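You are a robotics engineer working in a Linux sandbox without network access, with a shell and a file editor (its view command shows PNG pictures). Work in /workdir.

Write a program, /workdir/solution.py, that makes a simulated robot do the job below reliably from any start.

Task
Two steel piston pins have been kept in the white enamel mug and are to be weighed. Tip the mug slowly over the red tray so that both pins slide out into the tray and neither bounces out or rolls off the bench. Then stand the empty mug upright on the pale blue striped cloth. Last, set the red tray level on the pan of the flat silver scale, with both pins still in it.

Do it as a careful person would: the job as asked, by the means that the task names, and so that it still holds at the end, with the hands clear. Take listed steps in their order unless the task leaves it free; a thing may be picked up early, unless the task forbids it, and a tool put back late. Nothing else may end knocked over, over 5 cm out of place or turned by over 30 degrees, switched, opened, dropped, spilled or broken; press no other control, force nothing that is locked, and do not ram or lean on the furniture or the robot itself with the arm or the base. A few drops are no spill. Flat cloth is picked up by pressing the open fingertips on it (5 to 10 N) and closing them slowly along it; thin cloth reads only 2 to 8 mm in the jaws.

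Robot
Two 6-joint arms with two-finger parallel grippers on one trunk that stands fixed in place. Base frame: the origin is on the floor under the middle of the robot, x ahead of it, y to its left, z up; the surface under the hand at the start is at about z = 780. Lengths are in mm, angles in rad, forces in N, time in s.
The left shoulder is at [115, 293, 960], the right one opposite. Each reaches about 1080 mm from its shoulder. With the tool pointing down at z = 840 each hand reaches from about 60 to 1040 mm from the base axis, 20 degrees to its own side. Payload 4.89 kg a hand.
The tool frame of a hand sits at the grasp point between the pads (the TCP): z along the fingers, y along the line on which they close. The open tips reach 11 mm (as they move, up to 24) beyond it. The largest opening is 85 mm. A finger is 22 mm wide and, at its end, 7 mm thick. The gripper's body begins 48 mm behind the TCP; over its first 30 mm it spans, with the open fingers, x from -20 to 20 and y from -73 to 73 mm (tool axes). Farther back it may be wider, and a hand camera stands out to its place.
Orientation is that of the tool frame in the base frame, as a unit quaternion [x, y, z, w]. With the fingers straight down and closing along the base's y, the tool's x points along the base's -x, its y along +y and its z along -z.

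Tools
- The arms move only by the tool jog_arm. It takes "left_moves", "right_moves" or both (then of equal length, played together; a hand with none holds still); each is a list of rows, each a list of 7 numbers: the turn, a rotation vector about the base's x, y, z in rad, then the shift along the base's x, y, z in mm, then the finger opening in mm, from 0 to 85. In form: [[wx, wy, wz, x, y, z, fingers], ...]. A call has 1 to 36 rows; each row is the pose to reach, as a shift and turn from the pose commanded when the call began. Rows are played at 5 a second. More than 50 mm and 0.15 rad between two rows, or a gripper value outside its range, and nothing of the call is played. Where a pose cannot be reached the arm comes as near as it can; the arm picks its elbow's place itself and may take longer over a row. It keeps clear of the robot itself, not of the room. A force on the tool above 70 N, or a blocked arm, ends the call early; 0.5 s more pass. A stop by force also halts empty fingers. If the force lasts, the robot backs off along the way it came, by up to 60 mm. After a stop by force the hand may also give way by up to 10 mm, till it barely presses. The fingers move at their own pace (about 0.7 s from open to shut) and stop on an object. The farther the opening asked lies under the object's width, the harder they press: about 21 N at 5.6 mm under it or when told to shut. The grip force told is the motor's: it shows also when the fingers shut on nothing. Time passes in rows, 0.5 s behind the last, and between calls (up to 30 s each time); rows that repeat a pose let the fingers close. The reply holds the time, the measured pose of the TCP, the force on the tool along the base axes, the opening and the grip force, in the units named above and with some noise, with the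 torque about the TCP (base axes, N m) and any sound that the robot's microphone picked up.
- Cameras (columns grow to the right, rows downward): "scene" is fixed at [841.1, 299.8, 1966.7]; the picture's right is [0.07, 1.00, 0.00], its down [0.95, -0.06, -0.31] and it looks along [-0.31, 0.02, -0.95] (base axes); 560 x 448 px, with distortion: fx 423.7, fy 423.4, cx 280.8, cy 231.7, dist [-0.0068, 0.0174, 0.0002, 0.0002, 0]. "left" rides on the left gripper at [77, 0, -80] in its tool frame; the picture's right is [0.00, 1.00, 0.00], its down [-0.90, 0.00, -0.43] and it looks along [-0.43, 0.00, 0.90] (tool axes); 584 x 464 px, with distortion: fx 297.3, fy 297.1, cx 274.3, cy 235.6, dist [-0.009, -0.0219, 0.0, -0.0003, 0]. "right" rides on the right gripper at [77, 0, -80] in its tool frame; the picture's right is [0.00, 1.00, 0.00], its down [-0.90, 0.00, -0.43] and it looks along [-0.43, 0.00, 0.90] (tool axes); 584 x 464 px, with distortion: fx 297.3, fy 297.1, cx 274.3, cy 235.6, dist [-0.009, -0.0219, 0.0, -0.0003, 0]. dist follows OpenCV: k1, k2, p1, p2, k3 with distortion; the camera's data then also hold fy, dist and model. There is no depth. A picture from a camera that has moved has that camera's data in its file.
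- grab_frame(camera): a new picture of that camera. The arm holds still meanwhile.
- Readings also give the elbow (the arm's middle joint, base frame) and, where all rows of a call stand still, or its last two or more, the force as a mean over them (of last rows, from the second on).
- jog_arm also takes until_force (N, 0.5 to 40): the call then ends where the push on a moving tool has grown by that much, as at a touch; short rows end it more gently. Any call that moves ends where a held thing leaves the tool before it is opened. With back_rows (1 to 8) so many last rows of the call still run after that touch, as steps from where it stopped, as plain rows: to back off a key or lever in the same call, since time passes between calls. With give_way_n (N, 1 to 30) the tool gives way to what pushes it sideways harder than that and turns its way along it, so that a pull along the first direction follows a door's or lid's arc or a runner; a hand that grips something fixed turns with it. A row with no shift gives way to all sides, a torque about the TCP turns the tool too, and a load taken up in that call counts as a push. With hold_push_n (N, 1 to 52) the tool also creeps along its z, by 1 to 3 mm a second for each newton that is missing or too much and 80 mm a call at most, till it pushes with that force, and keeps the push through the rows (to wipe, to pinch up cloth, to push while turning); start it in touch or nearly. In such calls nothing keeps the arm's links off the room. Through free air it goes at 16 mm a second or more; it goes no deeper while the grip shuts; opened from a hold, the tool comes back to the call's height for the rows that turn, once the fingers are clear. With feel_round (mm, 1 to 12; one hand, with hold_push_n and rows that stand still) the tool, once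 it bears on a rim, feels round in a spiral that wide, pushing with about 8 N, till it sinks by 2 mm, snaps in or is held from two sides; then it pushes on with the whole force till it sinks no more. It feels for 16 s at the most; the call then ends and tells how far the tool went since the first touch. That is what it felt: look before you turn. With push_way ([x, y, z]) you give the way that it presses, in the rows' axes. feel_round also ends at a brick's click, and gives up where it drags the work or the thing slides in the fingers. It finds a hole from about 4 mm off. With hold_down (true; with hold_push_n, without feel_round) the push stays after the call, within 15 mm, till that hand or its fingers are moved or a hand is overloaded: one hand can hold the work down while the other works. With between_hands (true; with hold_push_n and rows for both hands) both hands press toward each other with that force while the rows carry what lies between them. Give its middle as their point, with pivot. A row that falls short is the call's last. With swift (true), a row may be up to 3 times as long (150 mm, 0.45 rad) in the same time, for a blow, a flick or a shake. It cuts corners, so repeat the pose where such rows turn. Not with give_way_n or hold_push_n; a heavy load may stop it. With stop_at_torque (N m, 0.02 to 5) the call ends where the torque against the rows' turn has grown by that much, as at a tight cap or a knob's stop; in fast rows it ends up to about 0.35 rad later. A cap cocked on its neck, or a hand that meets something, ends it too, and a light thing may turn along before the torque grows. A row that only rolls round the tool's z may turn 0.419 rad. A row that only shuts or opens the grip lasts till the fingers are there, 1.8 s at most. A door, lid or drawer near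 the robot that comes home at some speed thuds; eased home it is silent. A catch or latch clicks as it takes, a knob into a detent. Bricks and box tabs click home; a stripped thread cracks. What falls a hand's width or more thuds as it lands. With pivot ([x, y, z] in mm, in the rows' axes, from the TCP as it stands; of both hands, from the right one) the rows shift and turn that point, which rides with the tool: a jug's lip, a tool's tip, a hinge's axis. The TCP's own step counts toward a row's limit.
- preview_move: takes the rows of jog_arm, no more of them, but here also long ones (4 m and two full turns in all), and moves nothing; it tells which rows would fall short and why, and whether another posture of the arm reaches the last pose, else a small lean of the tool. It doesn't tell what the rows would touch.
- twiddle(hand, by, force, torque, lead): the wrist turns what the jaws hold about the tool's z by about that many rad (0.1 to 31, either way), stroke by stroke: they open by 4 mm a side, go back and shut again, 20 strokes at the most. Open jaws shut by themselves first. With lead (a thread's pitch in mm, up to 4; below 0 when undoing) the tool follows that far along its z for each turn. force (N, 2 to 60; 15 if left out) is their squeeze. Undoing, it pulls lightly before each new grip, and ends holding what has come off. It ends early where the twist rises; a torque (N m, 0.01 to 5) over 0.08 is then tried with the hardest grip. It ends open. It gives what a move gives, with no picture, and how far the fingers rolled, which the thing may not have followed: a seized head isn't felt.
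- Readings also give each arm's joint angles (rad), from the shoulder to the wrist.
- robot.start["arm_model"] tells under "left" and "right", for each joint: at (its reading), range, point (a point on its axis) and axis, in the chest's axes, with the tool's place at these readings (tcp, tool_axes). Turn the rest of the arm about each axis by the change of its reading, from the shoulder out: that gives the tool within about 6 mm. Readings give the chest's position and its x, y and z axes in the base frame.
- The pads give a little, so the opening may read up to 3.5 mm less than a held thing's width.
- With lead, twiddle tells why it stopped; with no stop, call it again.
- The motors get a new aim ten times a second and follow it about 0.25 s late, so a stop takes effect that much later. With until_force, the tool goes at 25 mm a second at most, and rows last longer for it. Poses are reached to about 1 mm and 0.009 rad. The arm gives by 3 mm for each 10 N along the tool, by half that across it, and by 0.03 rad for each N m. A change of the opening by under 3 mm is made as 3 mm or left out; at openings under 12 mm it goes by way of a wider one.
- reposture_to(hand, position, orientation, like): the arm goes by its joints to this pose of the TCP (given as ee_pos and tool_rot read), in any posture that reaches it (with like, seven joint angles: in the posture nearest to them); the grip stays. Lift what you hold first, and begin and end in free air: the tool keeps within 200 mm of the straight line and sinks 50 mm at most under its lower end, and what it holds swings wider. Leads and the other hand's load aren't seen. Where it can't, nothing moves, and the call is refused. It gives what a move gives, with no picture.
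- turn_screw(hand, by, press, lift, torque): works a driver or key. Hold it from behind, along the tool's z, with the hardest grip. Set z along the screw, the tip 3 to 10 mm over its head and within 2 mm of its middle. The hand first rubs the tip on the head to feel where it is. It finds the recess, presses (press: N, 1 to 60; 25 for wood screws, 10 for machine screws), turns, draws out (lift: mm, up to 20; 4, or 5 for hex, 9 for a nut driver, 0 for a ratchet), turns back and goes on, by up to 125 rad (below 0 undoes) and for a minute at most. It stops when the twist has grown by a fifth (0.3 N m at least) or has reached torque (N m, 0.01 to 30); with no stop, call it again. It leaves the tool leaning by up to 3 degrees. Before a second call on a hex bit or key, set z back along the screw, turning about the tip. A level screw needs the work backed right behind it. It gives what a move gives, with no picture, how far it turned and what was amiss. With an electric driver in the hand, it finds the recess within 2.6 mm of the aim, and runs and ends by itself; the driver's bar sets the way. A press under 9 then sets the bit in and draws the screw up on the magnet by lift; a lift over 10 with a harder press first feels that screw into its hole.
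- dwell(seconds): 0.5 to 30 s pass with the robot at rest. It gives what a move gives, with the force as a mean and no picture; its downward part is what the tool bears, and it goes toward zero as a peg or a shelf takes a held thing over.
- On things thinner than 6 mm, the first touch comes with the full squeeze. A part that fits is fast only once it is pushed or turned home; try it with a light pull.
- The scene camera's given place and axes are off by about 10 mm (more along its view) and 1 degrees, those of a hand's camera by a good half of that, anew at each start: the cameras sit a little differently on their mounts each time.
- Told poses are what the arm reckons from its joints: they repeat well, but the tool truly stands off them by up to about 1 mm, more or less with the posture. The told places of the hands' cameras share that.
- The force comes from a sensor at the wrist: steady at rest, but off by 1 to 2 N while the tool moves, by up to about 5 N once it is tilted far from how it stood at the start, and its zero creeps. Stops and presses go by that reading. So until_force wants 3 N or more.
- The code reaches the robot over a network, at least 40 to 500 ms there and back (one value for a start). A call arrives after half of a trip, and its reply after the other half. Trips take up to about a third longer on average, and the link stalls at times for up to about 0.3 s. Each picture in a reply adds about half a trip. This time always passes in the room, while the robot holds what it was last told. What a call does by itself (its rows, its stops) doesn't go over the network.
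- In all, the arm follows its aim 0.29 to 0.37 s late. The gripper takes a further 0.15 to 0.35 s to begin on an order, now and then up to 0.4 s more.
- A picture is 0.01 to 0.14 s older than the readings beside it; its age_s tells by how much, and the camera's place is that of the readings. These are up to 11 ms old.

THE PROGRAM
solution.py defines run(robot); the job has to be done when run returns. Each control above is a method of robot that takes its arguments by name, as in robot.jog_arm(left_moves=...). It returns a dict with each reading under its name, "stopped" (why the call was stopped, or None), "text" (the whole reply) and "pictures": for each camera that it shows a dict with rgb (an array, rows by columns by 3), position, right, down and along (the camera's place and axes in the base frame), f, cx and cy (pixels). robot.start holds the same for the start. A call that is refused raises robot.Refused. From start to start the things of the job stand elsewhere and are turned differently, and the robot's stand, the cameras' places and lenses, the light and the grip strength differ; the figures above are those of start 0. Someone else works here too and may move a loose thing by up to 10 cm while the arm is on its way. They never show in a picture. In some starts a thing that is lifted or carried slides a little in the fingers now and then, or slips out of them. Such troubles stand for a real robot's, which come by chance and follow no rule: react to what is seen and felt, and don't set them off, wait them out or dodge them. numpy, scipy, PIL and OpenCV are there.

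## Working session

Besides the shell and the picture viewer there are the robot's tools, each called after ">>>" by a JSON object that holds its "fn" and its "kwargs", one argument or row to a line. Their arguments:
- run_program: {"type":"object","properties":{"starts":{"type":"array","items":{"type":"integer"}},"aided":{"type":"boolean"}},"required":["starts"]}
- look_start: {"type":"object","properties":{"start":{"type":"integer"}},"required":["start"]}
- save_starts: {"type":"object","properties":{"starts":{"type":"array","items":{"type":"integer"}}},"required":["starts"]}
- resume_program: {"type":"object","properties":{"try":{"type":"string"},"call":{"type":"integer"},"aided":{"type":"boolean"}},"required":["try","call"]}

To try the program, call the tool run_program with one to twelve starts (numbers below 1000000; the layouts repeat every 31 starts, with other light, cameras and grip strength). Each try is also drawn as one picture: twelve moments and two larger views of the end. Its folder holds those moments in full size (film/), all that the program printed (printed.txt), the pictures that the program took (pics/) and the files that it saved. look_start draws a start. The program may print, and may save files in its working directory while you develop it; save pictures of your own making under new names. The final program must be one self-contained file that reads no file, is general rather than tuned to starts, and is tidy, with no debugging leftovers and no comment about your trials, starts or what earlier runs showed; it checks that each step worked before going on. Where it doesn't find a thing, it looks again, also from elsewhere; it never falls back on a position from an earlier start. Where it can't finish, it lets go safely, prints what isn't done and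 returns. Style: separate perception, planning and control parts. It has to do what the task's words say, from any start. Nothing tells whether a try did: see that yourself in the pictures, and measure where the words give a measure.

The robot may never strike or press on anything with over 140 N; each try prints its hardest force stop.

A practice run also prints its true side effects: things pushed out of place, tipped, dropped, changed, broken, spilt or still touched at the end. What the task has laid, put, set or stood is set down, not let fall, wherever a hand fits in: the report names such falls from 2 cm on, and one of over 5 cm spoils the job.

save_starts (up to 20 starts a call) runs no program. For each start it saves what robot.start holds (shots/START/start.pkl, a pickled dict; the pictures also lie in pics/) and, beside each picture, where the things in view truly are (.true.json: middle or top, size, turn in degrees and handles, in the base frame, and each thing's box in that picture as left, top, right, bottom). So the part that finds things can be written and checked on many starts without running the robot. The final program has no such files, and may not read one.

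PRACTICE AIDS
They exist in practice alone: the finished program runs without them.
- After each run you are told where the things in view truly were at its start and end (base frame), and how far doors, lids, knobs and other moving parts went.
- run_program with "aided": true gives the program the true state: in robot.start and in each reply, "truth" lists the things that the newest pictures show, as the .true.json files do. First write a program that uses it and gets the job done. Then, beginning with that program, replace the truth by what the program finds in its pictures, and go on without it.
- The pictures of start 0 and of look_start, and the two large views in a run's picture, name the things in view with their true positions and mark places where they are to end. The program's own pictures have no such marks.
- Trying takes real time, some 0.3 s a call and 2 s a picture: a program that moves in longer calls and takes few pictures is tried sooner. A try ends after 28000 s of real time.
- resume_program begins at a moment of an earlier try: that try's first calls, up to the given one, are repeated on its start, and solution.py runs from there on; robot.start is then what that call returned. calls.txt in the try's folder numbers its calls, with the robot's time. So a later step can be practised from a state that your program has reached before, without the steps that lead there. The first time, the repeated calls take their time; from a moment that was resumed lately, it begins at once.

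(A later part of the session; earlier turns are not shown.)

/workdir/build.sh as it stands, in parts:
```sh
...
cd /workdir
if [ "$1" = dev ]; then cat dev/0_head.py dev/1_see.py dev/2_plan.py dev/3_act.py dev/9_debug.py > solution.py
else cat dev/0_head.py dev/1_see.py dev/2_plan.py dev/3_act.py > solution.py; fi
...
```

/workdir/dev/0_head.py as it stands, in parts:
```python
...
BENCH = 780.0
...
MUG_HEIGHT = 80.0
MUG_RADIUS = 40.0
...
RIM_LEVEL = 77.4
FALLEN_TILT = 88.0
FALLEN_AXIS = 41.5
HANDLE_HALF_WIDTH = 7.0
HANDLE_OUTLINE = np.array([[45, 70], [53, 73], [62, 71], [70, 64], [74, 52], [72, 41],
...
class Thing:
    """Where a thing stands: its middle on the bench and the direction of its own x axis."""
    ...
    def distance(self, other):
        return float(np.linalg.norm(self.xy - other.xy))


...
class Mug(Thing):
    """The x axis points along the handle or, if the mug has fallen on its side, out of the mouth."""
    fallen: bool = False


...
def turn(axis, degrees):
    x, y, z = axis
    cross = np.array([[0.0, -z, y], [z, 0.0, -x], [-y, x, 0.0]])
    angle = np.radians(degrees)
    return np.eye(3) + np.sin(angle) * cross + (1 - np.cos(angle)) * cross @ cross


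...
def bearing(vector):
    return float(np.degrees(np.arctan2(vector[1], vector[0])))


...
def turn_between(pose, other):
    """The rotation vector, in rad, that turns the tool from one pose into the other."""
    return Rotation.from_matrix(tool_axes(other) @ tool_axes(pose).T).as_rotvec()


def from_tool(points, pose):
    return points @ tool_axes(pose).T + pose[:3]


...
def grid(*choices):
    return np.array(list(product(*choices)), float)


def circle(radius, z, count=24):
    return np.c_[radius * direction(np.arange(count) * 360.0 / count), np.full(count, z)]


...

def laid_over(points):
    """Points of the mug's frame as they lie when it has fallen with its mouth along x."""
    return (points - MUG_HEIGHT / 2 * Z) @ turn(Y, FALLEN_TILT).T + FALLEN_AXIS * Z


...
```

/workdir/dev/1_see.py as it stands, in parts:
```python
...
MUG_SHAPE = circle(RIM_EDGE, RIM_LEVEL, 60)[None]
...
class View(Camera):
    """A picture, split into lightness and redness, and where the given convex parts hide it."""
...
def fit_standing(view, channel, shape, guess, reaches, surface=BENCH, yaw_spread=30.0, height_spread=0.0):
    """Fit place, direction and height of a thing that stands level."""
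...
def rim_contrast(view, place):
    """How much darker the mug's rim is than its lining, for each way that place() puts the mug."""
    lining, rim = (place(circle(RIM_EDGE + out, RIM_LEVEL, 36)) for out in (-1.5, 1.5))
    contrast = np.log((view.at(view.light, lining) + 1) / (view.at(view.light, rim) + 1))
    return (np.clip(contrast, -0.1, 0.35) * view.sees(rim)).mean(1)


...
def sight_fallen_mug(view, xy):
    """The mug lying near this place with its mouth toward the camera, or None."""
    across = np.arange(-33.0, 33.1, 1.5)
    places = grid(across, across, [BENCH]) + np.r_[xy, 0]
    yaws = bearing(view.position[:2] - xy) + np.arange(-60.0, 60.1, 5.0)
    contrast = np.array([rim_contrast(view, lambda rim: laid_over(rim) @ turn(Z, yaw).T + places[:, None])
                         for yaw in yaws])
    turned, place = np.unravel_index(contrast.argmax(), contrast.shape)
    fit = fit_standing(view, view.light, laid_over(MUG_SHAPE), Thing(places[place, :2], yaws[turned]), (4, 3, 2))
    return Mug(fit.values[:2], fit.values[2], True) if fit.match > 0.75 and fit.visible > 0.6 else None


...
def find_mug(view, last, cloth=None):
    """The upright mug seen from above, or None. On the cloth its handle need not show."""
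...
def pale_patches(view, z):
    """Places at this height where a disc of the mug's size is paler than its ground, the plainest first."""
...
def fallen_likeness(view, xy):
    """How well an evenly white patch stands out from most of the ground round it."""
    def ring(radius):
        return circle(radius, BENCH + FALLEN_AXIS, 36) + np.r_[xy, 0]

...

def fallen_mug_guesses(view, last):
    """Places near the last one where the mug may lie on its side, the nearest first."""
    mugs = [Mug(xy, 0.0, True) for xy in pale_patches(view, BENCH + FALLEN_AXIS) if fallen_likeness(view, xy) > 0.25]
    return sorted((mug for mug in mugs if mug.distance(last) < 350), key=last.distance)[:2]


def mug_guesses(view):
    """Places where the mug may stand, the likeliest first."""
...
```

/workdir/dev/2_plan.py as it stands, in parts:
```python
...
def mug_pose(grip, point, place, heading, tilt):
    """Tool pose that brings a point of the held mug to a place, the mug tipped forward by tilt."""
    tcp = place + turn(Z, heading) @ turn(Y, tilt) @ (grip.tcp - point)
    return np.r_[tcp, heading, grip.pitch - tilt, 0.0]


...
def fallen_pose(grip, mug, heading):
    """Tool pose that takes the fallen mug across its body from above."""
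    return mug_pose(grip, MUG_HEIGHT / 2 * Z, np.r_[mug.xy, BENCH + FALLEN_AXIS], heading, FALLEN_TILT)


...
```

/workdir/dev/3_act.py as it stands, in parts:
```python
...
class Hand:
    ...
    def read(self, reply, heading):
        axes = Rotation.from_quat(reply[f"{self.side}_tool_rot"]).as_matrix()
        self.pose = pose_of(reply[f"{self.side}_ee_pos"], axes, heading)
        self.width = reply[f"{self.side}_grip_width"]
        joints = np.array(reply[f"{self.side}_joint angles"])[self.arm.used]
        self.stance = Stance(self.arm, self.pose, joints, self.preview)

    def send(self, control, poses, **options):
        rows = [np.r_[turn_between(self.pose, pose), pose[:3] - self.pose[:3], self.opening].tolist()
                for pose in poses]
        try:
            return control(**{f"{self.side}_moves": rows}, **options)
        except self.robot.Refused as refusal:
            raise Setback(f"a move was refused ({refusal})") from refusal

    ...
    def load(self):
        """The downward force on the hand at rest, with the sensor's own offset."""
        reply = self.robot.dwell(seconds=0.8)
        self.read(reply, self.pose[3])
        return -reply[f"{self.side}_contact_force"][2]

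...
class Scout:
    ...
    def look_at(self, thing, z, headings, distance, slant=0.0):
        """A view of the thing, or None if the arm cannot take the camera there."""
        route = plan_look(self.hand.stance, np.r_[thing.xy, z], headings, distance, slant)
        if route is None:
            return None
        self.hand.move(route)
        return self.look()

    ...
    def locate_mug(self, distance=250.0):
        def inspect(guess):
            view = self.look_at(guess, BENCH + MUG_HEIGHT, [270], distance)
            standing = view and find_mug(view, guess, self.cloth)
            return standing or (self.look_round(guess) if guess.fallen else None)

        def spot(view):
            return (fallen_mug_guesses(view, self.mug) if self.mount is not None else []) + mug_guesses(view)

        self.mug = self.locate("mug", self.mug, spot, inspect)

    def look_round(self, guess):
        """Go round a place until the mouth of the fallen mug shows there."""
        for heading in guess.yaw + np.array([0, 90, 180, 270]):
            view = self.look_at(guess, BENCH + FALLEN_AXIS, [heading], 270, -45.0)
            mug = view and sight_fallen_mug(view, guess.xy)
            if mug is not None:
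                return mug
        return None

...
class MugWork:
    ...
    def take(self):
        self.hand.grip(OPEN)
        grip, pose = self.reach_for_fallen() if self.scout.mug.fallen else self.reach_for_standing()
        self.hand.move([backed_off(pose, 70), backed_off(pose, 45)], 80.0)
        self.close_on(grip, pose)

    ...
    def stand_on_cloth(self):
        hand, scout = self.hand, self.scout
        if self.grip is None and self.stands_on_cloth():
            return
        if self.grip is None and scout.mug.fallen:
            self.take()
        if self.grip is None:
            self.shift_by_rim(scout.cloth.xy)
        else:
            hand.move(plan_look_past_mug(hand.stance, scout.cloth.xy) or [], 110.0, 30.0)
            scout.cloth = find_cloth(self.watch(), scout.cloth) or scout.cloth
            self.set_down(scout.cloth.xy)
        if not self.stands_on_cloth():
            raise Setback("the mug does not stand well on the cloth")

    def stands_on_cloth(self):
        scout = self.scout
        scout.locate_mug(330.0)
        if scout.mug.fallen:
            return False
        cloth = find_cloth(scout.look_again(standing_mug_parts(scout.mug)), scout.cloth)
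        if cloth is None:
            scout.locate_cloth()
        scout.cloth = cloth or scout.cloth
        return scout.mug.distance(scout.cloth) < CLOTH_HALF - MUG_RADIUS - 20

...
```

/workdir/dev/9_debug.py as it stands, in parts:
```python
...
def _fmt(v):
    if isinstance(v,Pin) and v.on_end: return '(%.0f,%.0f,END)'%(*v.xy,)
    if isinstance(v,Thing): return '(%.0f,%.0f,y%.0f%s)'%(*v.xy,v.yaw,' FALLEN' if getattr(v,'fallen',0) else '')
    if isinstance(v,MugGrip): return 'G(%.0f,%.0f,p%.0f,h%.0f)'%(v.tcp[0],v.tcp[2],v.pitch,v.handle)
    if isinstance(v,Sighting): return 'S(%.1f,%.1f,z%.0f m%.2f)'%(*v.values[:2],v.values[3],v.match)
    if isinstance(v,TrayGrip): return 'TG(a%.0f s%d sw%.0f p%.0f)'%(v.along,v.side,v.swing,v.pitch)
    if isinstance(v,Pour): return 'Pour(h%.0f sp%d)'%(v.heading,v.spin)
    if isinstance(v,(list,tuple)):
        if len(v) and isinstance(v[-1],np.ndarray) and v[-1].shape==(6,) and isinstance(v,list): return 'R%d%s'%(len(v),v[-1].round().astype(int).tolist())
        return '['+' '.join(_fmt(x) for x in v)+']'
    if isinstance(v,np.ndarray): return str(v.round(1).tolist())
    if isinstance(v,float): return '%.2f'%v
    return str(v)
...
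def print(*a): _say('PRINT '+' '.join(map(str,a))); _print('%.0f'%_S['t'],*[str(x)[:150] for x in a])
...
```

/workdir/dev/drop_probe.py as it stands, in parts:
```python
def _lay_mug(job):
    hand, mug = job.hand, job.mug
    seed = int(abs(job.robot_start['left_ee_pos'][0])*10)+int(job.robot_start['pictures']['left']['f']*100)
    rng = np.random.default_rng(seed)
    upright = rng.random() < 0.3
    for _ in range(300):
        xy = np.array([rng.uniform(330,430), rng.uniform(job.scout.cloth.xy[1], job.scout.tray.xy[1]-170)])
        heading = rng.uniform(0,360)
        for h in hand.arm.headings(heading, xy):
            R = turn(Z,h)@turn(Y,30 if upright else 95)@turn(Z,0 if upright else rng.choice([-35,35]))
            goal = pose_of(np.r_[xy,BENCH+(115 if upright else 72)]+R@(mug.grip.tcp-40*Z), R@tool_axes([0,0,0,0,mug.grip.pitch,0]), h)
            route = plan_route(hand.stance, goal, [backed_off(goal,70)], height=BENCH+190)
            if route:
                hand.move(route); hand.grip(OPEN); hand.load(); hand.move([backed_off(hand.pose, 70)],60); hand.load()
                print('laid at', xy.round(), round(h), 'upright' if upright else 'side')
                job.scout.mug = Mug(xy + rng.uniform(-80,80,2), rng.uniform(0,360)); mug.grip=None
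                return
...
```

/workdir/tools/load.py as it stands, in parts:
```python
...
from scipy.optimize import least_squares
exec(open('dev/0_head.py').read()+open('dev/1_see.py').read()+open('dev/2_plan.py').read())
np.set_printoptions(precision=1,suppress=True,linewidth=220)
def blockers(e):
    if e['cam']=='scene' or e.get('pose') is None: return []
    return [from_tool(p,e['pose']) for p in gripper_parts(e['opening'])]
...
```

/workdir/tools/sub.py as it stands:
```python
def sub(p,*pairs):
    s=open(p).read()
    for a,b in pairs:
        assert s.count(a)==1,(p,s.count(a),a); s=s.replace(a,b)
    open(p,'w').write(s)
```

```bash
cd /workdir && cat > /tmp/e5.py <<'EOF'
exec(open('tools/sub.py').read())
sub('dev/0_head.py',
('''FALLEN_TILT = 88.0
FALLEN_AXIS = 41.5
''','''ON_ITS_SIDE = 88.0
ON_ITS_HANDLE = 62.0
'''),
('''    """The x axis points along the handle or, if the mug has fallen on its side, out of the mouth."""
    fallen: bool = False
''','''    """The x axis points along the handle or, if the mug has fallen over by a tilt, toward its mouth."""
    tilt: float = 0.0
'''),
('''def laid_over(points):
    """Points of the mug's frame as they lie when it has fallen with its mouth along x."""
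    return (points - MUG_HEIGHT / 2 * Z) @ turn(Y, FALLEN_TILT).T + FALLEN_AXIS * Z
''','''def laid_over(points, tilt):
    """Points of the mug's frame once it has fallen over toward x, with its middle above the origin."""
    middle, edge = np.array([[0.0, 0.0, MUG_HEIGHT / 2], [MUG_RADIUS, 0.0, 0.0]]) @ turn(Y, tilt).T
    return points @ turn(Y, tilt).T - [middle[0], 0.0, edge[2]]
'''),
('''def from_tool(points, pose):''','''def turns_along(start, poses):
    """Rotation vectors from the start to each pose of a path, running on smoothly past half a turn."""
    turns = [np.zeros(3)]
    for pose in poses:
        short = turn_between(start, pose)
        long = short * (1 - 2 * np.pi / max(np.linalg.norm(short), 1e-9))
        turns.append(long if np.linalg.norm(turns[-1]) > 2 and long @ turns[-1] > 0 else short)
    return turns[1:]


def from_tool(points, pose):'''))
sub('dev/1_see.py',
('''    """The mug lying near this place with its mouth toward the camera, or None."""
    across = np.arange(-33.0, 33.1, 1.5)
    places = grid(across, across, [BENCH]) + np.r_[xy, 0]
    yaws = bearing(view.position[:2] - xy) + np.arange(-60.0, 60.1, 5.0)
    contrast = np.array([rim_contrast(view, lambda rim: laid_over(rim) @ turn(Z, yaw).T + places[:, None])
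                         for yaw in yaws])
    turned, place = np.unravel_index(contrast.argmax(), contrast.shape)
    fit = fit_standing(view, view.light, laid_over(MUG_SHAPE), Thing(places[place, :2], yaws[turned]), (4, 3, 2))
    return Mug(fit.values[:2], fit.values[2], True) if fit.match > 0.75 and fit.visible > 0.6 else None
''','''    """The mug that has fallen over near this place, or None unless its mouth shows."""
    across = np.arange(-33.0, 33.1, 1.5)
    places = grid(across, across, [BENCH]) + np.r_[xy, 0]
    to_camera = view.position - np.r_[xy, BENCH + MUG_RADIUS]
    scored = []
    for tilt, yaw in product((ON_ITS_SIDE, ON_ITS_HANDLE), np.arange(0.0, 360.0, 5.0)):
        if turn(Z, yaw) @ turn(Y, tilt) @ Z @ to_camera > 0.3 * np.linalg.norm(to_camera):
            contrast = rim_contrast(view, lambda rim: laid_over(rim, tilt) @ turn(Z, yaw).T + places[:, None])
            scored.append((contrast.max(), Mug(places[contrast.argmax(), :2], yaw, tilt)))
    mug = max(scored, key=lambda entry: entry[0])[1]
    fit = fit_standing(view, view.light, laid_over(MUG_SHAPE, mug.tilt), mug, (4, 3, 2))
    return Mug(fit.values[:2], fit.values[2], mug.tilt) if fit.match > 0.75 and fit.visible > 0.6 else None
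'''),
('circle(radius, BENCH + FALLEN_AXIS, 36)','circle(radius, BENCH + MUG_RADIUS, 36)'),
('''def fallen_mug_guesses(view, last):
    """Places near the last one where the mug may lie on its side, the nearest first."""
    mugs = [Mug(xy, 0.0, True) for xy in pale_patches(view, BENCH + FALLEN_AXIS) if fallen_likeness(view, xy) > 0.25]
    return sorted((mug for mug in mugs if mug.distance(last) < 350), key=last.distance)[:2]


def mug_guesses(view):''','''def strayed_mug_guesses(view, last):
    """Places near the last one where the mug may stand or lie, the nearest first."""
    fallen = [Mug(xy, 0.0, ON_ITS_SIDE) for xy in pale_patches(view, BENCH + MUG_RADIUS)
              if fallen_likeness(view, xy) > 0.25]
    return sorted((mug for mug in fallen + mug_guesses(view) if mug.distance(last) < 350), key=last.distance)[:3]


def mug_guesses(view):'''))
sub('dev/2_plan.py',
('''    return mug_pose(grip, MUG_HEIGHT / 2 * Z, np.r_[mug.xy, BENCH + FALLEN_AXIS], heading, FALLEN_TILT)
''','''    middle = MUG_HEIGHT / 2 * Z
    return mug_pose(grip, middle, np.r_[mug.xy, BENCH] + laid_over(middle, mug.tilt), heading, mug.tilt)
'''))
sub('dev/3_act.py',
('''        rows = [np.r_[turn_between(self.pose, pose), pose[:3] - self.pose[:3], self.opening].tolist()
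                for pose in poses]
''','''        rows = [np.r_[turned, pose[:3] - self.pose[:3], self.opening].tolist()
                for pose, turned in zip(poses, turns_along(self.pose, poses))]
'''),
('''            view = self.look_at(guess, BENCH + MUG_HEIGHT, [270], distance)
            standing = view and find_mug(view, guess, self.cloth)
            return standing or (self.look_round(guess) if guess.fallen else None)

        def spot(view):
            return (fallen_mug_guesses(view, self.mug) if self.mount is not None else []) + mug_guesses(view)
''','''            view = self.look_at(guess, BENCH + MUG_HEIGHT, [270], distance)
            mug = view and find_mug(view, guess, self.cloth)
            if view and guess.tilt:
                return mug or sight_fallen_mug(view, guess.xy) or self.look_round(guess)
            return mug

        def spot(view):
            return mug_guesses(view) if self.mount is None else strayed_mug_guesses(view, self.mug)
'''),
('BENCH + FALLEN_AXIS, [heading], 270, -45.0)','BENCH + MUG_RADIUS, [heading], 270, -45.0)'),
('if self.scout.mug.fallen else','if self.scout.mug.tilt else'),
('and scout.mug.fallen:','and scout.mug.tilt:'),
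('        if scout.mug.fallen:','        if scout.mug.tilt:'))
sub('dev/9_debug.py',("' FALLEN' if getattr(v,'fallen',0) else ''","' TILT%d'%v.tilt if getattr(v,'tilt',0) else ''"),('fallen_mug_guesses','strayed_mug_guesses'),(' mug_guesses ',' '))
sub('dev/drop_probe.py',("rng.random() < 0.3","rng.random() < 0.15"))
EOF
python3 /tmp/e5.py && ./build.sh dev && cat dev/drop_probe.py >> solution.py && cat > /tmp/t.py <<'EOF'
exec(open('tools/load.py').read())
for run,idx,xy in (('022_start67',17,(413,436)),('022_start67',18,(413,436)),('022_start70',17,(329,373)),('022_start69',17,(356,436)),('022_start68',21,(353,163)),('022_start68',17,(353,163)),('021_start64',35,(317,415)),('021_start62',22,(383,280))):
    e=pickle.load(open(f'runs/{run}/log.pkl','rb'))[idx]; t=time.time()
    print(run,idx,sight_fallen_mug(View(e['pic'],e['mount'],blockers(e)),np.array(xy,float)),e['known']['enamel mug']['centre'],round(time.time()-t,1))
EOF
python3 /tmp/t.py
```

```text
1714 solution.py
022_start67 17 Mug(xy=array([401.2, 414.8]), yaw=np.float64(238.17067937111304), tilt=62.0) [393.0, 415.0, 822.0] 2.9
022_start67 18 None [393.0, 415.0, 822.0] 2.3
022_start70 17 Mug(xy=array([330.3, 354.1]), yaw=np.float64(277.4933833593986), tilt=62.0) [323.0, 349.0, 822.0] 3.2
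022_start69 17 None [341.0, 433.0, 815.0] 2.5
022_start68 21 Mug(xy=array([344.5, 148.9]), yaw=np.float64(248.6621489073479), tilt=88.0) [355.0, 145.0, 815.0] 2.1
022_start68 17 None [355.0, 145.0, 815.0] 3.0
021_start64 35 Mug(xy=array([311.1, 415.9]), yaw=np.float64(159.77555517854503), tilt=88.0) [309.0, 405.0, 815.0] 2.0
021_start62 22 Mug(xy=array([387. , 277.3]), yaw=np.float64(329.0988497117785), tilt=88.0) [380.0, 265.0, 815.0] 2.3
```

>>> {"fn": "run_program", "kwargs": {
  "starts": [67,70,72,73,74,75],
  "aided": true
}}

```text
start 67: the program ran to its end; ended at 160 s after 87 calls; force stops 0; side effects: none; picture: runs/024_start67/film.png
truly, at the start (base frame, mm): enamel mug middle [340.0, 375.0, 820.0], turned -90.0 degrees; red reject tray middle [374.0, 653.0, 802.0], turned 37.0 degrees; steel piston pin middle [324.0, 390.0, 817.0], turned -90.0 degrees; steel piston pin middle [356.0, 390.0, 817.0], turned -90.0 degrees; cotton rag middle [363.0, 148.0, 781.0], its own corners [[256.0, 245.0, 781.0], [264.0, 47.0, 781.0], [463.0, 55.0, 781.0], [455.0, 252.0, 781.0]], 100% lying open; bench scale pan top [818.0, 375.0, 798.0], turned -90.0 degrees; red stop knob middle [538.0, 509.0, 852.0], slid to 0.0 (shut 0.0, open 7.0); green start button middle [538.0, 575.0, 826.0], slid to -0.0 (shut 0.0, open 2.0); extractor switch middle [535.0, 442.0, 834.0], turned to 40.0 degrees (shut -40.0, open 40.0); grade dial middle [535.0, 378.0, 834.0], turned to -45.0 degrees (shut -45.0, open 45.0); white lot card middle [555.0, -10.0, 781.0], turned -87.0 degrees; ink pad middle [600.0, 160.0, 788.0], turned -90.0 degrees
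truly, at the end (base frame, mm): enamel mug middle [353.0, 145.0, 821.0], turned -168.0 degrees; red reject tray middle [374.0, 653.0, 802.0], turned 37.0 degrees; steel piston pin middle [388.0, 650.0, 797.0], turned -54.0 degrees; steel piston pin middle [377.0, 678.0, 797.0], turned -52.0 degrees; cotton rag middle [360.0, 147.0, 781.0], its own corners [[254.0, 244.0, 781.0], [261.0, 47.0, 781.0], [460.0, 53.0, 781.0], [452.0, 250.0, 781.0]], 100% lying open; bench scale pan top [818.0, 375.0, 798.0], turned -90.0 degrees; blue reset button middle [538.0, 319.0, 826.0], slid to -0.0 (shut 0.0, open 2.0); grade dial middle [535.0, 378.0, 834.0], turned to -45.0 degrees (shut -45.0, open 45.0); ink pad middle [600.0, 160.0, 788.0], turned -90.0 degrees; extractor switch middle [535.0, 442.0, 834.0], turned to 40.0 degrees (shut -40.0, open 40.0); rubber stamp middle [630.0, 259.0, 819.0], turned -90.0 degrees; red stop knob middle [538.0, 509.0, 852.0], slid to 0.0 (shut 0.0, open 7.0); white lot card middle [555.0, -10.0, 781.0], turned -87.0 degrees; small cleaning brush middle [640.0, 350.0, 797.0], turned -90.0 degrees
truly, parts that move: red stop knob slides from 0 (shut) to 7 (open) mm: 0 at the start, 0 to 0 on the way, 0 at the end; green start button slides from 0 (shut) to 2 (open) mm: -0 at the start, -0 to -0 on the way, -0 at the end; extractor switch turns from -40 (shut) to 40 (open) degrees: 40 at the start, 40 to 40 on the way, 40 at the end; grade dial turns from -45 (shut) to 45 (open) degrees: -45 at the start, -45 to -45 on the way, -45 at the end; blue reset button slides from 0 (shut) to 2 (open) mm: -0 at the start, -0 to -0 on the way, -0 at the end; bench scale tare button slides from 0 (shut) to 2 (open) mm: -0 at the start, -0 to -0 on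 the way, -0 at the end
102 laid at [406. 413.] 227 side
160 True

start 70: the program ran to its end; ended at 231 s after 108 calls; force stops 0; side effects: none; picture: runs/024_start70/film.png
truly, at the start (base frame, mm): enamel mug middle [390.0, 375.0, 820.0], turned -90.0 degrees; red reject tray middle [384.0, 594.0, 802.0], turned 52.0 degrees; steel piston pin middle [374.0, 390.0, 817.0], turned -90.0 degrees; steel piston pin middle [406.0, 390.0, 817.0], turned -90.0 degrees; cotton rag middle [413.0, 148.0, 781.0], its own corners [[306.0, 245.0, 781.0], [314.0, 47.0, 781.0], [513.0, 55.0, 781.0], [505.0, 252.0, 781.0]], 100% lying open; bench scale pan top [868.0, 375.0, 798.0], turned -90.0 degrees; red stop knob middle [588.0, 509.0, 852.0], slid to 0.0 (shut 0.0, open 7.0); green start button middle [588.0, 575.0, 826.0], slid to -0.0 (shut 0.0, open 2.0); extractor switch middle [585.0, 443.0, 834.0], turned to 40.0 degrees (shut -40.0, open 40.0); white lot card middle [605.0, -10.0, 781.0], turned -87.0 degrees; grade dial middle [585.0, 378.0, 834.0], turned to -45.0 degrees (shut -45.0, open 45.0); ink pad middle [650.0, 160.0, 788.0], turned -90.0 degrees; blue reset button middle [588.0, 319.0, 826.0], slid to -0.0 (shut 0.0, open 2.0); computer mouse middle [735.0, 550.0, 802.0], turned -78.0 degrees; rubber stamp middle [680.0, 259.0, 819.0], turned -90.0 degrees; dark piston middle [803.0, 70.0, 822.0], turned -15.0 degrees
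truly, at the end (base frame, mm): enamel mug middle [399.0, 137.0, 821.0], turned -150.0 degrees; red reject tray middle [384.0, 595.0, 802.0], turned 52.0 degrees; steel piston pin middle [411.0, 599.0, 797.0], turned -35.0 degrees; steel piston pin middle [395.0, 622.0, 797.0], turned 144.0 degrees; cotton rag middle [413.0, 148.0, 781.0], its own corners [[306.0, 245.0, 781.0], [314.0, 47.0, 781.0], [513.0, 55.0, 781.0], [505.0, 252.0, 781.0]], 100% lying open; bench scale pan top [868.0, 375.0, 798.0], turned -90.0 degrees; blue reset button middle [588.0, 319.0, 826.0], slid to -0.0 (shut 0.0, open 2.0); grade dial middle [585.0, 378.0, 834.0], turned to -45.0 degrees (shut -45.0, open 45.0); ink pad middle [650.0, 160.0, 788.0], turned -90.0 degrees; extractor switch middle [585.0, 443.0, 834.0], turned to 40.0 degrees (shut -40.0, open 40.0); rubber stamp middle [680.0, 259.0, 819.0], turned -90.0 degrees; white lot card middle [605.0, -10.0, 781.0], turned -87.0 degrees; red stop knob middle [588.0, 509.0, 852.0], slid to 0.0 (shut 0.0, open 7.0); small cleaning brush middle [690.0, 350.0, 797.0], turned -90.0 degrees
truly, parts that move: red stop knob slides from 0 (shut) to 7 (open) mm: 0 at the start, 0 to 0 on the way, 0 at the end; green start button slides from 0 (shut) to 2 (open) mm: -0 at the start, -0 to -0 on the way, -0 at the end; extractor switch turns from -40 (shut) to 40 (open) degrees: 40 at the start, 40 to 40 on the way, 40 at the end; grade dial turns from -45 (shut) to 45 (open) degrees: -45 at the start, -45 to -45 on the way, -45 at the end; blue reset button slides from 0 (shut) to 2 (open) mm: -0 at the start, -0 to -0 on the way, -0 at the end; bench scale tare button slides from 0 (shut) to 2 (open) mm: -0 at the start, -0 to -0 on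 the way, -0 at the end; keyboard drawer slides from 0 (shut) to 240 (open) mm: 0 at the start, 0 to 0 on the way, 0 at the end
119 laid at [334. 360.] 266 side
231 True

start 72: the program ran to its end; ended at 213 s after 103 calls; force stops 0; side effects: none; picture: runs/024_start72/film.png
truly, at the start (base frame, mm): enamel mug middle [340.0, 375.0, 820.0], turned -90.0 degrees; red reject tray middle [311.0, 822.0, 802.0], turned -25.0 degrees; steel piston pin middle [324.0, 390.0, 817.0], turned -90.0 degrees; steel piston pin middle [356.0, 390.0, 817.0], turned -90.0 degrees; cotton rag middle [363.0, 148.0, 781.0], its own corners [[256.0, 245.0, 781.0], [264.0, 47.0, 781.0], [463.0, 55.0, 781.0], [455.0, 252.0, 781.0]], 100% lying open; bench scale pan top [818.0, 375.0, 798.0], turned -90.0 degrees; red stop knob middle [538.0, 509.0, 852.0], slid to 0.0 (shut 0.0, open 7.0); green start button middle [538.0, 575.0, 826.0], slid to -0.0 (shut 0.0, open 2.0); extractor switch middle [535.0, 442.0, 834.0], turned to 40.0 degrees (shut -40.0, open 40.0); grade dial middle [535.0, 378.0, 834.0], turned to -45.0 degrees (shut -45.0, open 45.0); blue reset button middle [538.0, 319.0, 826.0], slid to -0.0 (shut 0.0, open 2.0); computer mouse middle [685.0, 550.0, 802.0], turned -78.0 degrees; small cleaning brush middle [640.0, 350.0, 797.0], turned -90.0 degrees; white lot card middle [555.0, -10.0, 781.0], turned -87.0 degrees; blue mouse mat middle [725.0, 593.0, 781.0], turned -78.0 degrees; ink pad middle [600.0, 160.0, 788.0], turned -90.0 degrees
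truly, at the end (base frame, mm): enamel mug middle [373.0, 136.0, 821.0], turned -29.0 degrees; red reject tray middle [311.0, 822.0, 802.0], turned -25.0 degrees; steel piston pin middle [325.0, 800.0, 797.0], turned -115.0 degrees; steel piston pin middle [341.0, 825.0, 797.0], turned -115.0 degrees; cotton rag middle [363.0, 148.0, 781.0], its own corners [[256.0, 244.0, 781.0], [264.0, 47.0, 781.0], [463.0, 55.0, 781.0], [455.0, 252.0, 781.0]], 100% lying open; bench scale pan top [818.0, 375.0, 798.0], turned -90.0 degrees; blue reset button middle [538.0, 319.0, 826.0], slid to -0.0 (shut 0.0, open 2.0); grade dial middle [535.0, 378.0, 834.0], turned to -45.0 degrees (shut -45.0, open 45.0); ink pad middle [600.0, 160.0, 788.0], turned -90.0 degrees; extractor switch middle [535.0, 442.0, 834.0], turned to 40.0 degrees (shut -40.0, open 40.0); rubber stamp middle [630.0, 259.0, 819.0], turned -90.0 degrees; red stop knob middle [538.0, 509.0, 852.0], slid to 0.0 (shut 0.0, open 7.0); white lot card middle [555.0, -10.0, 781.0], turned -87.0 degrees; small cleaning brush middle [640.0, 350.0, 797.0], turned -90.0 degrees
truly, parts that move: red stop knob slides from 0 (shut) to 7 (open) mm: 0 at the start, 0 to 0 on the way, 0 at the end; green start button slides from 0 (shut) to 2 (open) mm: -0 at the start, -0 to -0 on the way, -0 at the end; extractor switch turns from -40 (shut) to 40 (open) degrees: 40 at the start, 40 to 40 on the way, 40 at the end; grade dial turns from -45 (shut) to 45 (open) degrees: -45 at the start, -45 to -45 on the way, -45 at the end; blue reset button slides from 0 (shut) to 2 (open) mm: -0 at the start, -0 to -0 on the way, -0 at the end; bench scale tare button slides from 0 (shut) to 2 (open) mm: -0 at the start, -0 to -0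 on the way, -0 at the end
112 laid at [342. 454.] 133 side
212 True

start 73: the program ran to its end; ended at 3153 s after 1137 calls; force stops 0; side effects: mug tipped; picture: runs/024_start73/film.png
truly, at the start (base frame, mm): enamel mug middle [390.0, 375.0, 820.0], turned -90.0 degrees; red reject tray middle [430.0, 698.0, 802.0], turned 77.0 degrees; steel piston pin middle [374.0, 390.0, 817.0], turned -90.0 degrees; steel piston pin middle [406.0, 390.0, 817.0], turned -90.0 degrees; cotton rag middle [413.0, 148.0, 781.0], its own corners [[306.0, 245.0, 781.0], [314.0, 47.0, 781.0], [513.0, 55.0, 781.0], [505.0, 252.0, 781.0]], 100% lying open; bench scale pan top [868.0, 375.0, 798.0], turned -90.0 degrees; red stop knob middle [588.0, 509.0, 852.0], slid to 0.0 (shut 0.0, open 7.0); green start button middle [588.0, 575.0, 826.0], slid to -0.0 (shut 0.0, open 2.0); extractor switch middle [585.0, 443.0, 834.0], turned to 40.0 degrees (shut -40.0, open 40.0); grade dial middle [585.0, 378.0, 834.0], turned to -45.0 degrees (shut -45.0, open 45.0); white lot card middle [605.0, -10.0, 781.0], turned -87.0 degrees; blue reset button middle [588.0, 319.0, 826.0], slid to -0.0 (shut 0.0, open 2.0); ink pad middle [650.0, 160.0, 788.0], turned -90.0 degrees; computer mouse middle [735.0, 550.0, 802.0], turned -78.0 degrees; small cleaning brush middle [690.0, 350.0, 797.0], turned -90.0 degrees; rubber stamp middle [680.0, 259.0, 819.0], turned -90.0 degrees
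truly, at the end (base frame, mm): enamel mug middle [383.0, 157.0, 821.0], turned -53.0 degrees; red reject tray middle [430.0, 697.0, 802.0], turned 77.0 degrees; steel piston pin middle [396.0, 725.0, 797.0], turned -29.0 degrees; steel piston pin middle [442.0, 673.0, 797.0], turned -2.0 degrees; cotton rag middle [414.0, 143.0, 781.0], its own corners [[310.0, 242.0, 781.0], [313.0, 45.0, 781.0], [511.0, 47.0, 781.0], [508.0, 244.0, 781.0]], 100% lying open; bench scale pan top [868.0, 375.0, 798.0], turned -90.0 degrees; white lot card middle [605.0, -10.0, 781.0], turned -87.0 degrees; dark piston middle [803.0, -32.0, 822.0], turned 60.0 degrees; dark piston middle [803.0, 70.0, 822.0], turned -15.0 degrees; ink pad middle [650.0, 160.0, 788.0], turned -90.0 degrees; green feed tray middle [855.0, 70.0, 800.0], turned -89.0 degrees; dark piston middle [803.0, 172.0, 822.0], turned -90.0 degrees; dark piston middle [906.0, 70.0, 822.0], turned -150.0 degrees; rubber stamp middle [680.0, 259.0, 819.0], turned -90.0 degrees; dark piston middle [906.0, 172.0, 822.0], turned 135.0 degrees; blue reset button middle [588.0, 319.0, 826.0], slid to -0.0 (shut 0.0, open 2.0)
truly, parts that move: red stop knob slides from 0 (shut) to 7 (open) mm: 0 at the start, 0 to 0 on the way, 0 at the end; green start button slides from 0 (shut) to 2 (open) mm: -0 at the start, -0 to -0 on the way, -0 at the end; extractor switch turns from -40 (shut) to 40 (open) degrees: 40 at the start, 40 to 40 on the way, 40 at the end; grade dial turns from -45 (shut) to 45 (open) degrees: -45 at the start, -45 to -45 on the way, -45 at the end; blue reset button slides from 0 (shut) to 2 (open) mm: -0 at the start, -0 to -0 on the way, -0 at the end; bench scale tare button slides from 0 (shut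) to 2 (open) mm: -0 at the start, -0 to -0 on the way, -0 at the end; keyboard drawer slides from 0 (shut) to 240 (open) mm: 0 at the start, 0 to 0 on the way, 0 at the end; gauge plunger slides from 0 (shut) to 10 (open) mm: -0 at the start, -0 to -0 on the way, -0 at the end
118 laid at [368. 165.] 251 side
733 Setback: the mug was not found.
1301 Setback: the mug was not found.
1804 Setback: the mug was not found.
2249 Setback: the mug was not found.
2733 Setback: the mug was not found.
3145 Setback: the mug was not found.
3152 False

start 74: the program ran to its end; ended at 228 s after 105 calls; force stops 0; side effects: none; picture: runs/024_start74/film.png
truly, at the start (base frame, mm): enamel mug middle [340.0, 275.0, 820.0], turned -90.0 degrees; red reject tray middle [356.0, 488.0, 802.0], turned -148.0 degrees; steel piston pin middle [324.0, 290.0, 817.0], turned -90.0 degrees; steel piston pin middle [356.0, 290.0, 817.0], turned -90.0 degrees; cotton rag middle [363.0, 48.0, 781.0], its own corners [[256.0, 145.0, 781.0], [264.0, -53.0, 781.0], [463.0, -45.0, 781.0], [455.0, 152.0, 781.0]], 100% lying open; bench scale pan top [818.0, 275.0, 798.0], turned -90.0 degrees; red stop knob middle [538.0, 409.0, 852.0], slid to 0.0 (shut 0.0, open 7.0); green start button middle [538.0, 475.0, 826.0], slid to -0.0 (shut 0.0, open 2.0); dark piston middle [657.0, 713.0, 822.0], turned 28.0 degrees; extractor switch middle [535.0, 342.0, 834.0], turned to 40.0 degrees (shut -40.0, open 40.0); computer mouse middle [685.0, 450.0, 802.0], turned -78.0 degrees; grade dial middle [535.0, 278.0, 834.0], turned to -45.0 degrees (shut -45.0, open 45.0); silver piston middle [783.0, 560.0, 821.0], turned -30.0 degrees; blue mouse mat middle [725.0, 493.0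, 781.0], turned -78.0 degrees
truly, at the end (base frame, mm): enamel mug middle [371.0, 33.0, 821.0], turned -45.0 degrees; red reject tray middle [356.0, 488.0, 802.0], turned -148.0 degrees; steel piston pin middle [355.0, 485.0, 797.0], turned -73.0 degrees; steel piston pin middle [328.0, 519.0, 797.0], turned -70.0 degrees; cotton rag middle [359.0, 44.0, 781.0], its own corners [[249.0, 137.0, 781.0], [263.0, -59.0, 781.0], [461.0, -46.0, 781.0], [447.0, 151.0, 781.0]], 100% lying open; bench scale pan top [818.0, 275.0, 798.0], turned -90.0 degrees; blue reset button middle [538.0, 219.0, 826.0], slid to -0.0 (shut 0.0, open 2.0); grade dial middle [535.0, 278.0, 834.0], turned to -45.0 degrees (shut -45.0, open 45.0); ink pad middle [600.0, 60.0, 788.0], turned -90.0 degrees; extractor switch middle [535.0, 342.0, 834.0], turned to 40.0 degrees (shut -40.0, open 40.0); rubber stamp middle [630.0, 159.0, 819.0], turned -90.0 degrees; white lot card middle [555.0, -110.0, 781.0], turned -87.0 degrees; red stop knob middle [538.0, 409.0, 852.0], slid to 0.0 (shut 0.0, open 7.0); small cleaning brush middle [640.0, 250.0, 797.0], turned -90.0 degrees
truly, parts that move: red stop knob slides from 0 (shut) to 7 (open) mm: 0 at the start, 0 to 0 on the way, 0 at the end; green start button slides from 0 (shut) to 2 (open) mm: -0 at the start, -0 to -0 on the way, -0 at the end; extractor switch turns from -40 (shut) to 40 (open) degrees: 40 at the start, 40 to 40 on the way, 40 at the end; grade dial turns from -45 (shut) to 45 (open) degrees: -45 at the start, -45 to -45 on the way, -45 at the end; blue reset button slides from 0 (shut) to 2 (open) mm: -0 at the start, -0 to -0 on the way, -0 at the end; bench scale tare button slides from 0 (shut) to 2 (open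) mm: -0 at the start, -0 to -0 on the way, -0 at the end
120 laid at [345.  65.] 121 side
227 True

start 75: the program ran to its end; ended at 160 s after 87 calls; force stops 0; side effects: none; picture: runs/024_start75/film.png
truly, at the start (base frame, mm): enamel mug middle [340.0, 325.0, 820.0], turned -90.0 degrees; red reject tray middle [342.0, 539.0, 802.0], turned 77.0 degrees; steel piston pin middle [324.0, 340.0, 817.0], turned -90.0 degrees; steel piston pin middle [356.0, 340.0, 817.0], turned -90.0 degrees; cotton rag middle [363.0, 98.0, 781.0], its own corners [[256.0, 195.0, 781.0], [264.0, -3.0, 781.0], [463.0, 5.0, 781.0], [455.0, 202.0, 781.0]], 100% lying open; bench scale pan top [818.0, 325.0, 798.0], turned -90.0 degrees; red stop knob middle [538.0, 459.0, 852.0], slid to 0.0 (shut 0.0, open 7.0); green start button middle [538.0, 525.0, 826.0], slid to -0.0 (shut 0.0, open 2.0); ink pad middle [600.0, 110.0, 788.0], turned -90.0 degrees; extractor switch middle [535.0, 393.0, 834.0], turned to 40.0 degrees (shut -40.0, open 40.0); blue reset button middle [538.0, 269.0, 826.0], slid to -0.0 (shut 0.0, open 2.0); white lot card middle [555.0, -60.0, 781.0], turned -87.0 degrees; grade dial middle [535.0, 328.0, 834.0], turned to -45.0 degrees (shut -45.0, open 45.0); rubber stamp middle [630.0, 209.0, 819.0], turned -90.0 degrees; dark piston middle [753.0, 20.0, 822.0], turned -15.0 degrees; dark piston middle [753.0, 122.0, 822.0], turned -90.0 degrees
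truly, at the end (base frame, mm): enamel mug middle [375.0, 98.0, 821.0], turned -6.0 degrees; red reject tray middle [342.0, 539.0, 802.0], turned 77.0 degrees; steel piston pin middle [360.0, 573.0, 797.0], turned -172.0 degrees; steel piston pin middle [321.0, 566.0, 797.0], turned 4.0 degrees; cotton rag middle [365.0, 98.0, 781.0], its own corners [[259.0, 195.0, 781.0], [266.0, -2.0, 781.0], [465.0, 4.0, 781.0], [457.0, 202.0, 781.0]], 100% lying open; bench scale pan top [818.0, 325.0, 798.0], turned -90.0 degrees; blue reset button middle [538.0, 269.0, 826.0], slid to -0.0 (shut 0.0, open 2.0); grade dial middle [535.0, 328.0, 834.0], turned to -45.0 degrees (shut -45.0, open 45.0); ink pad middle [600.0, 110.0, 788.0], turned -90.0 degrees; extractor switch middle [535.0, 393.0, 834.0], turned to 40.0 degrees (shut -40.0, open 40.0); rubber stamp middle [630.0, 209.0, 819.0], turned -90.0 degrees; red stop knob middle [538.0, 459.0, 852.0], slid to 0.0 (shut 0.0, open 7.0); small cleaning brush middle [640.0, 300.0, 797.0], turned -90.0 degrees; white lot card middle [555.0, -60.0, 781.0], turned -87.0 degrees
truly, parts that move: red stop knob slides from 0 (shut) to 7 (open) mm: 0 at the start, 0 to 0 on the way, 0 at the end; green start button slides from 0 (shut) to 2 (open) mm: -0 at the start, -0 to -0 on the way, -0 at the end; extractor switch turns from -40 (shut) to 40 (open) degrees: 40 at the start, 40 to 40 on the way, 40 at the end; blue reset button slides from 0 (shut) to 2 (open) mm: -0 at the start, -0 to -0 on the way, -0 at the end; grade dial turns from -45 (shut) to 45 (open) degrees: -45 at the start, -45 to -45 on the way, -45 at the end; gauge needle turns from 0 (shut) to 342 (open) degrees: -0 at the start, -0 to -0 on the way,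 -0 at the end; bench scale tare button slides from 0 (shut) to 2 (open) mm: -0 at the start, -0 to -0 on the way, -0 at the end
106 laid at [397. 255.] 18 upright
159 True
```

```bash
cd /workdir && ls && cat build.sh && wc -l dev/*.py && cat dev/0_head.py
```

```text
build.sh
dev
dev_old
pics
runs
shots
solution.py
start0
tools
view
#!/bin/sh
cd /workdir
if [ "$1" = dev ]; then cat dev/0_head.py dev/1_see.py dev/2_plan.py dev/3_act.py dev/9_debug.py > solution.py
else cat dev/0_head.py dev/1_see.py dev/2_plan.py dev/3_act.py > solution.py; fi
python3 -c "import solution" && wc -l solution.py
  211 dev/0_head.py
  452 dev/1_see.py
  401 dev/2_plan.py
  584 dev/3_act.py
   66 dev/9_debug.py
  111 dev/collect.py
   26 dev/drop_probe.py
   60 dev/kin.py
   22 dev/probe.py
 1933 total
"""Tip two piston pins from a mug into a tray, stand the mug on a cloth, set the tray on a scale.

The left hand does the work. Lengths are in mm and angles in degrees unless stated.
A tool pose is [x, y, z, heading, pitch, roll]: heading is the compass direction of the
camera side of the hand, and a positive pitch points the fingers toward that direction.
"""
from dataclasses import dataclass, replace
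from itertools import chain, product
from typing import Callable

import cv2
import numpy as np
from scipy.spatial.transform import Rotation

# ======================================================================================
# The things and their sizes
# ======================================================================================

BENCH = 780.0
CLUTTER_TOP = BENCH + 90.0

MUG_HEIGHT = 80.0
MUG_RADIUS = 40.0
MUG_RIM = 43.0
RIM_EDGE = 41.7
RIM_LEVEL = 77.4
ON_ITS_SIDE = 88.0
ON_ITS_HANDLE = 62.0
HANDLE_HALF_WIDTH = 7.0
HANDLE_OUTLINE = np.array([[45, 70], [53, 73], [62, 71], [70, 64], [74, 52], [72, 41],
                           [65, 31], [54, 23], [42, 18]], float)

TRAY_HEIGHT = 45.0
TRAY_FLOOR = 4.0
TRAY_RIM = np.array([110.0, 65.0])
TRAY_FLANGE = np.array([113.2, 68.2])
TRAY_FOOT = np.array([103.0, 58.0])
TRAY_INSIDE = np.array([106.0, 61.0])
TRAY_WALL = 63.0

PIN_RADIUS = 13.0
PIN_LENGTH = 66.0
PIN_WEIGHT = 2.0
TRAY_WEIGHT = 1.3

CLOTH_HALF = 100.0
SCALE_HALF = np.array([110.0, 84.5])
SCALE_TOP = BENCH + 18.0
PAN_OFFSET = 18.0
TARE_BUTTON = np.array([-86.0, -55.0])

CAMERA_PLACE = np.array([77.0, 0.0, -80.0])
CAMERA_LEAN = 25.5

X, Y, Z = np.eye(3)


@dataclass
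class Thing:
    """Where a thing stands: its middle on the bench and the direction of its own x axis."""
    xy: np.ndarray
    yaw: float = 0.0

    def to_base(self, local):
        points = np.array(local, float)
        points[..., :2] = points[..., :2] @ turn(Z, self.yaw)[:2, :2].T + self.xy
        return points

    def to_local(self, points):
        return (np.asarray(points, float)[..., :2] - self.xy) @ turn(Z, self.yaw)[:2, :2]

    def distance(self, other):
        return float(np.linalg.norm(self.xy - other.xy))


@dataclass
class Mug(Thing):
    """The x axis points along the handle or, if the mug has fallen over by a tilt, toward its mouth."""
    tilt: float = 0.0


@dataclass
class Pin(Thing):
    on_end: bool = False


@dataclass
class MugGrip:
    """The mug in the fingers. In the mug's frame z is its axis and x the hand's heading."""
    tcp: np.ndarray
    pitch: float
    handle: float


def turn(axis, degrees):
    x, y, z = axis
    cross = np.array([[0.0, -z, y], [z, 0.0, -x], [-y, x, 0.0]])
    angle = np.radians(degrees)
    return np.eye(3) + np.sin(angle) * cross + (1 - np.cos(angle)) * cross @ cross


def wrap(degrees, period=360.0):
    return (degrees + period / 2) % period - period / 2


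def direction(degrees):
    angle = np.radians(degrees)
    return np.stack([np.cos(angle), np.sin(angle)], -1)


def bearing(vector):
    return float(np.degrees(np.arctan2(vector[1], vector[0])))


def tool_axes(pose):
    return turn(Z, pose[3]) @ turn(Y, -pose[4]) @ turn(X, pose[5]) @ np.diag([1.0, -1.0, -1.0])


def pose_of(position, axes, heading):
    """The pose with these tool axes, its heading within half a turn of the given one."""
    yaw, pitch, roll = Rotation.from_matrix(axes @ np.diag([1.0, -1.0, -1.0])).as_euler("ZYX", degrees=True)
    return np.r_[position, heading + wrap(yaw - heading), -pitch, roll]


def turn_between(pose, other):
    """The rotation vector, in rad, that turns the tool from one pose into the other."""
    return Rotation.from_matrix(tool_axes(other) @ tool_axes(pose).T).as_rotvec()


def turns_along(start, poses):
    """Rotation vectors from the start to each pose of a path, running on smoothly past half a turn."""
    turns = [np.zeros(3)]
    for pose in poses:
        short = turn_between(start, pose)
        long = short * (1 - 2 * np.pi / max(np.linalg.norm(short), 1e-9))
        turns.append(long if np.linalg.norm(turns[-1]) > 2 and long @ turns[-1] > 0 else short)
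    return turns[1:]


def from_tool(points, pose):
    return points @ tool_axes(pose).T + pose[:3]


def shifted(pose, shift):
    return pose + np.r_[shift, 0, 0, 0]


def grid(*choices):
    return np.array(list(product(*choices)), float)


def circle(radius, z, count=24):
    return np.c_[radius * direction(np.arange(count) * 360.0 / count), np.full(count, z)]


def rounded_box(half, corner, z):
    """Points round a rectangle with rounded corners."""
    ends = np.array([[1, 1], [-1, 1], [-1, -1], [1, -1], [1, 1]]) * half
    square = np.vstack([np.linspace(a, b, 20, endpoint=False) for a, b in zip(ends, ends[1:])])
    core = np.clip(square, corner - half, half - corner)
    outward = (square - core) / np.linalg.norm(square - core, axis=1)[:, None]
    return np.c_[core + corner * outward, np.full(len(core), z)]


def box_distance(points, half, corner=0.0):
    """Signed distance of plane points from a rectangle with rounded corners."""
    out = np.abs(points) - (half - corner)
    return np.linalg.norm(np.maximum(out, 0), axis=-1) + np.minimum(out.max(-1), 0) - corner


def gripper_parts(opening):
    """Convex parts of the gripper, as corner points in the tool frame."""
    gap = opening / 2
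    tip = 11 + 13 * np.sqrt(max(1 - opening / 85, 0))
    parts = [grid((-20, 20), (-42, 42), (-78, -48))]
    for side in (-1, 1):
        parts.append(grid((-12, 12), (side * gap, side * (gap + 8)), (tip - 38, tip)))
        parts.append(np.vstack([
            grid((-20, 20), (side * gap, side * (gap + 24)), (tip - 34,)),
            grid((-20, 20), (side * 10, side * max(gap + 31, 62)), (-78, -48))]))
    return parts


def mug_parts(handle):
    """Body and handle of the mug, as points in the mug's frame."""
    body = [circle(MUG_RADIUS, z) for z in (0, 19, 38, 57)] + [circle(MUG_RIM, z) for z in (76, 80)]
    strap = [[r, side * HANDLE_HALF_WIDTH, z] for r, z in HANDLE_OUTLINE for side in (-1, 1)]
    return [np.vstack(body), np.array(strap) @ turn(Z, handle).T]


def mug_in_tool(points, grip):
    return (points - grip.tcp) @ tool_axes([0, 0, 0, 0, grip.pitch, 0])


def held_mug_parts(grip, pose):
    return [from_tool(mug_in_tool(part, grip), pose) for part in mug_parts(grip.handle)]


def laid_over(points, tilt):
    """Points of the mug's frame once it has fallen over toward x, with its middle above the origin."""
    middle, edge = np.array([[0.0, 0.0, MUG_HEIGHT / 2], [MUG_RADIUS, 0.0, 0.0]]) @ turn(Y, tilt).T
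    return points @ turn(Y, tilt).T - [middle[0], 0.0, edge[2]]


def standing_mug_parts(mug):
    return [mug.to_base(part) + BENCH * Z for part in mug_parts(0)]


def tray_parts(tray, surface, margin):
    return [tray.to_base(np.vstack([rounded_box(TRAY_FLANGE + margin, 14, surface + TRAY_HEIGHT),
                                    rounded_box(TRAY_FOOT + margin, 8, surface)]))]
```

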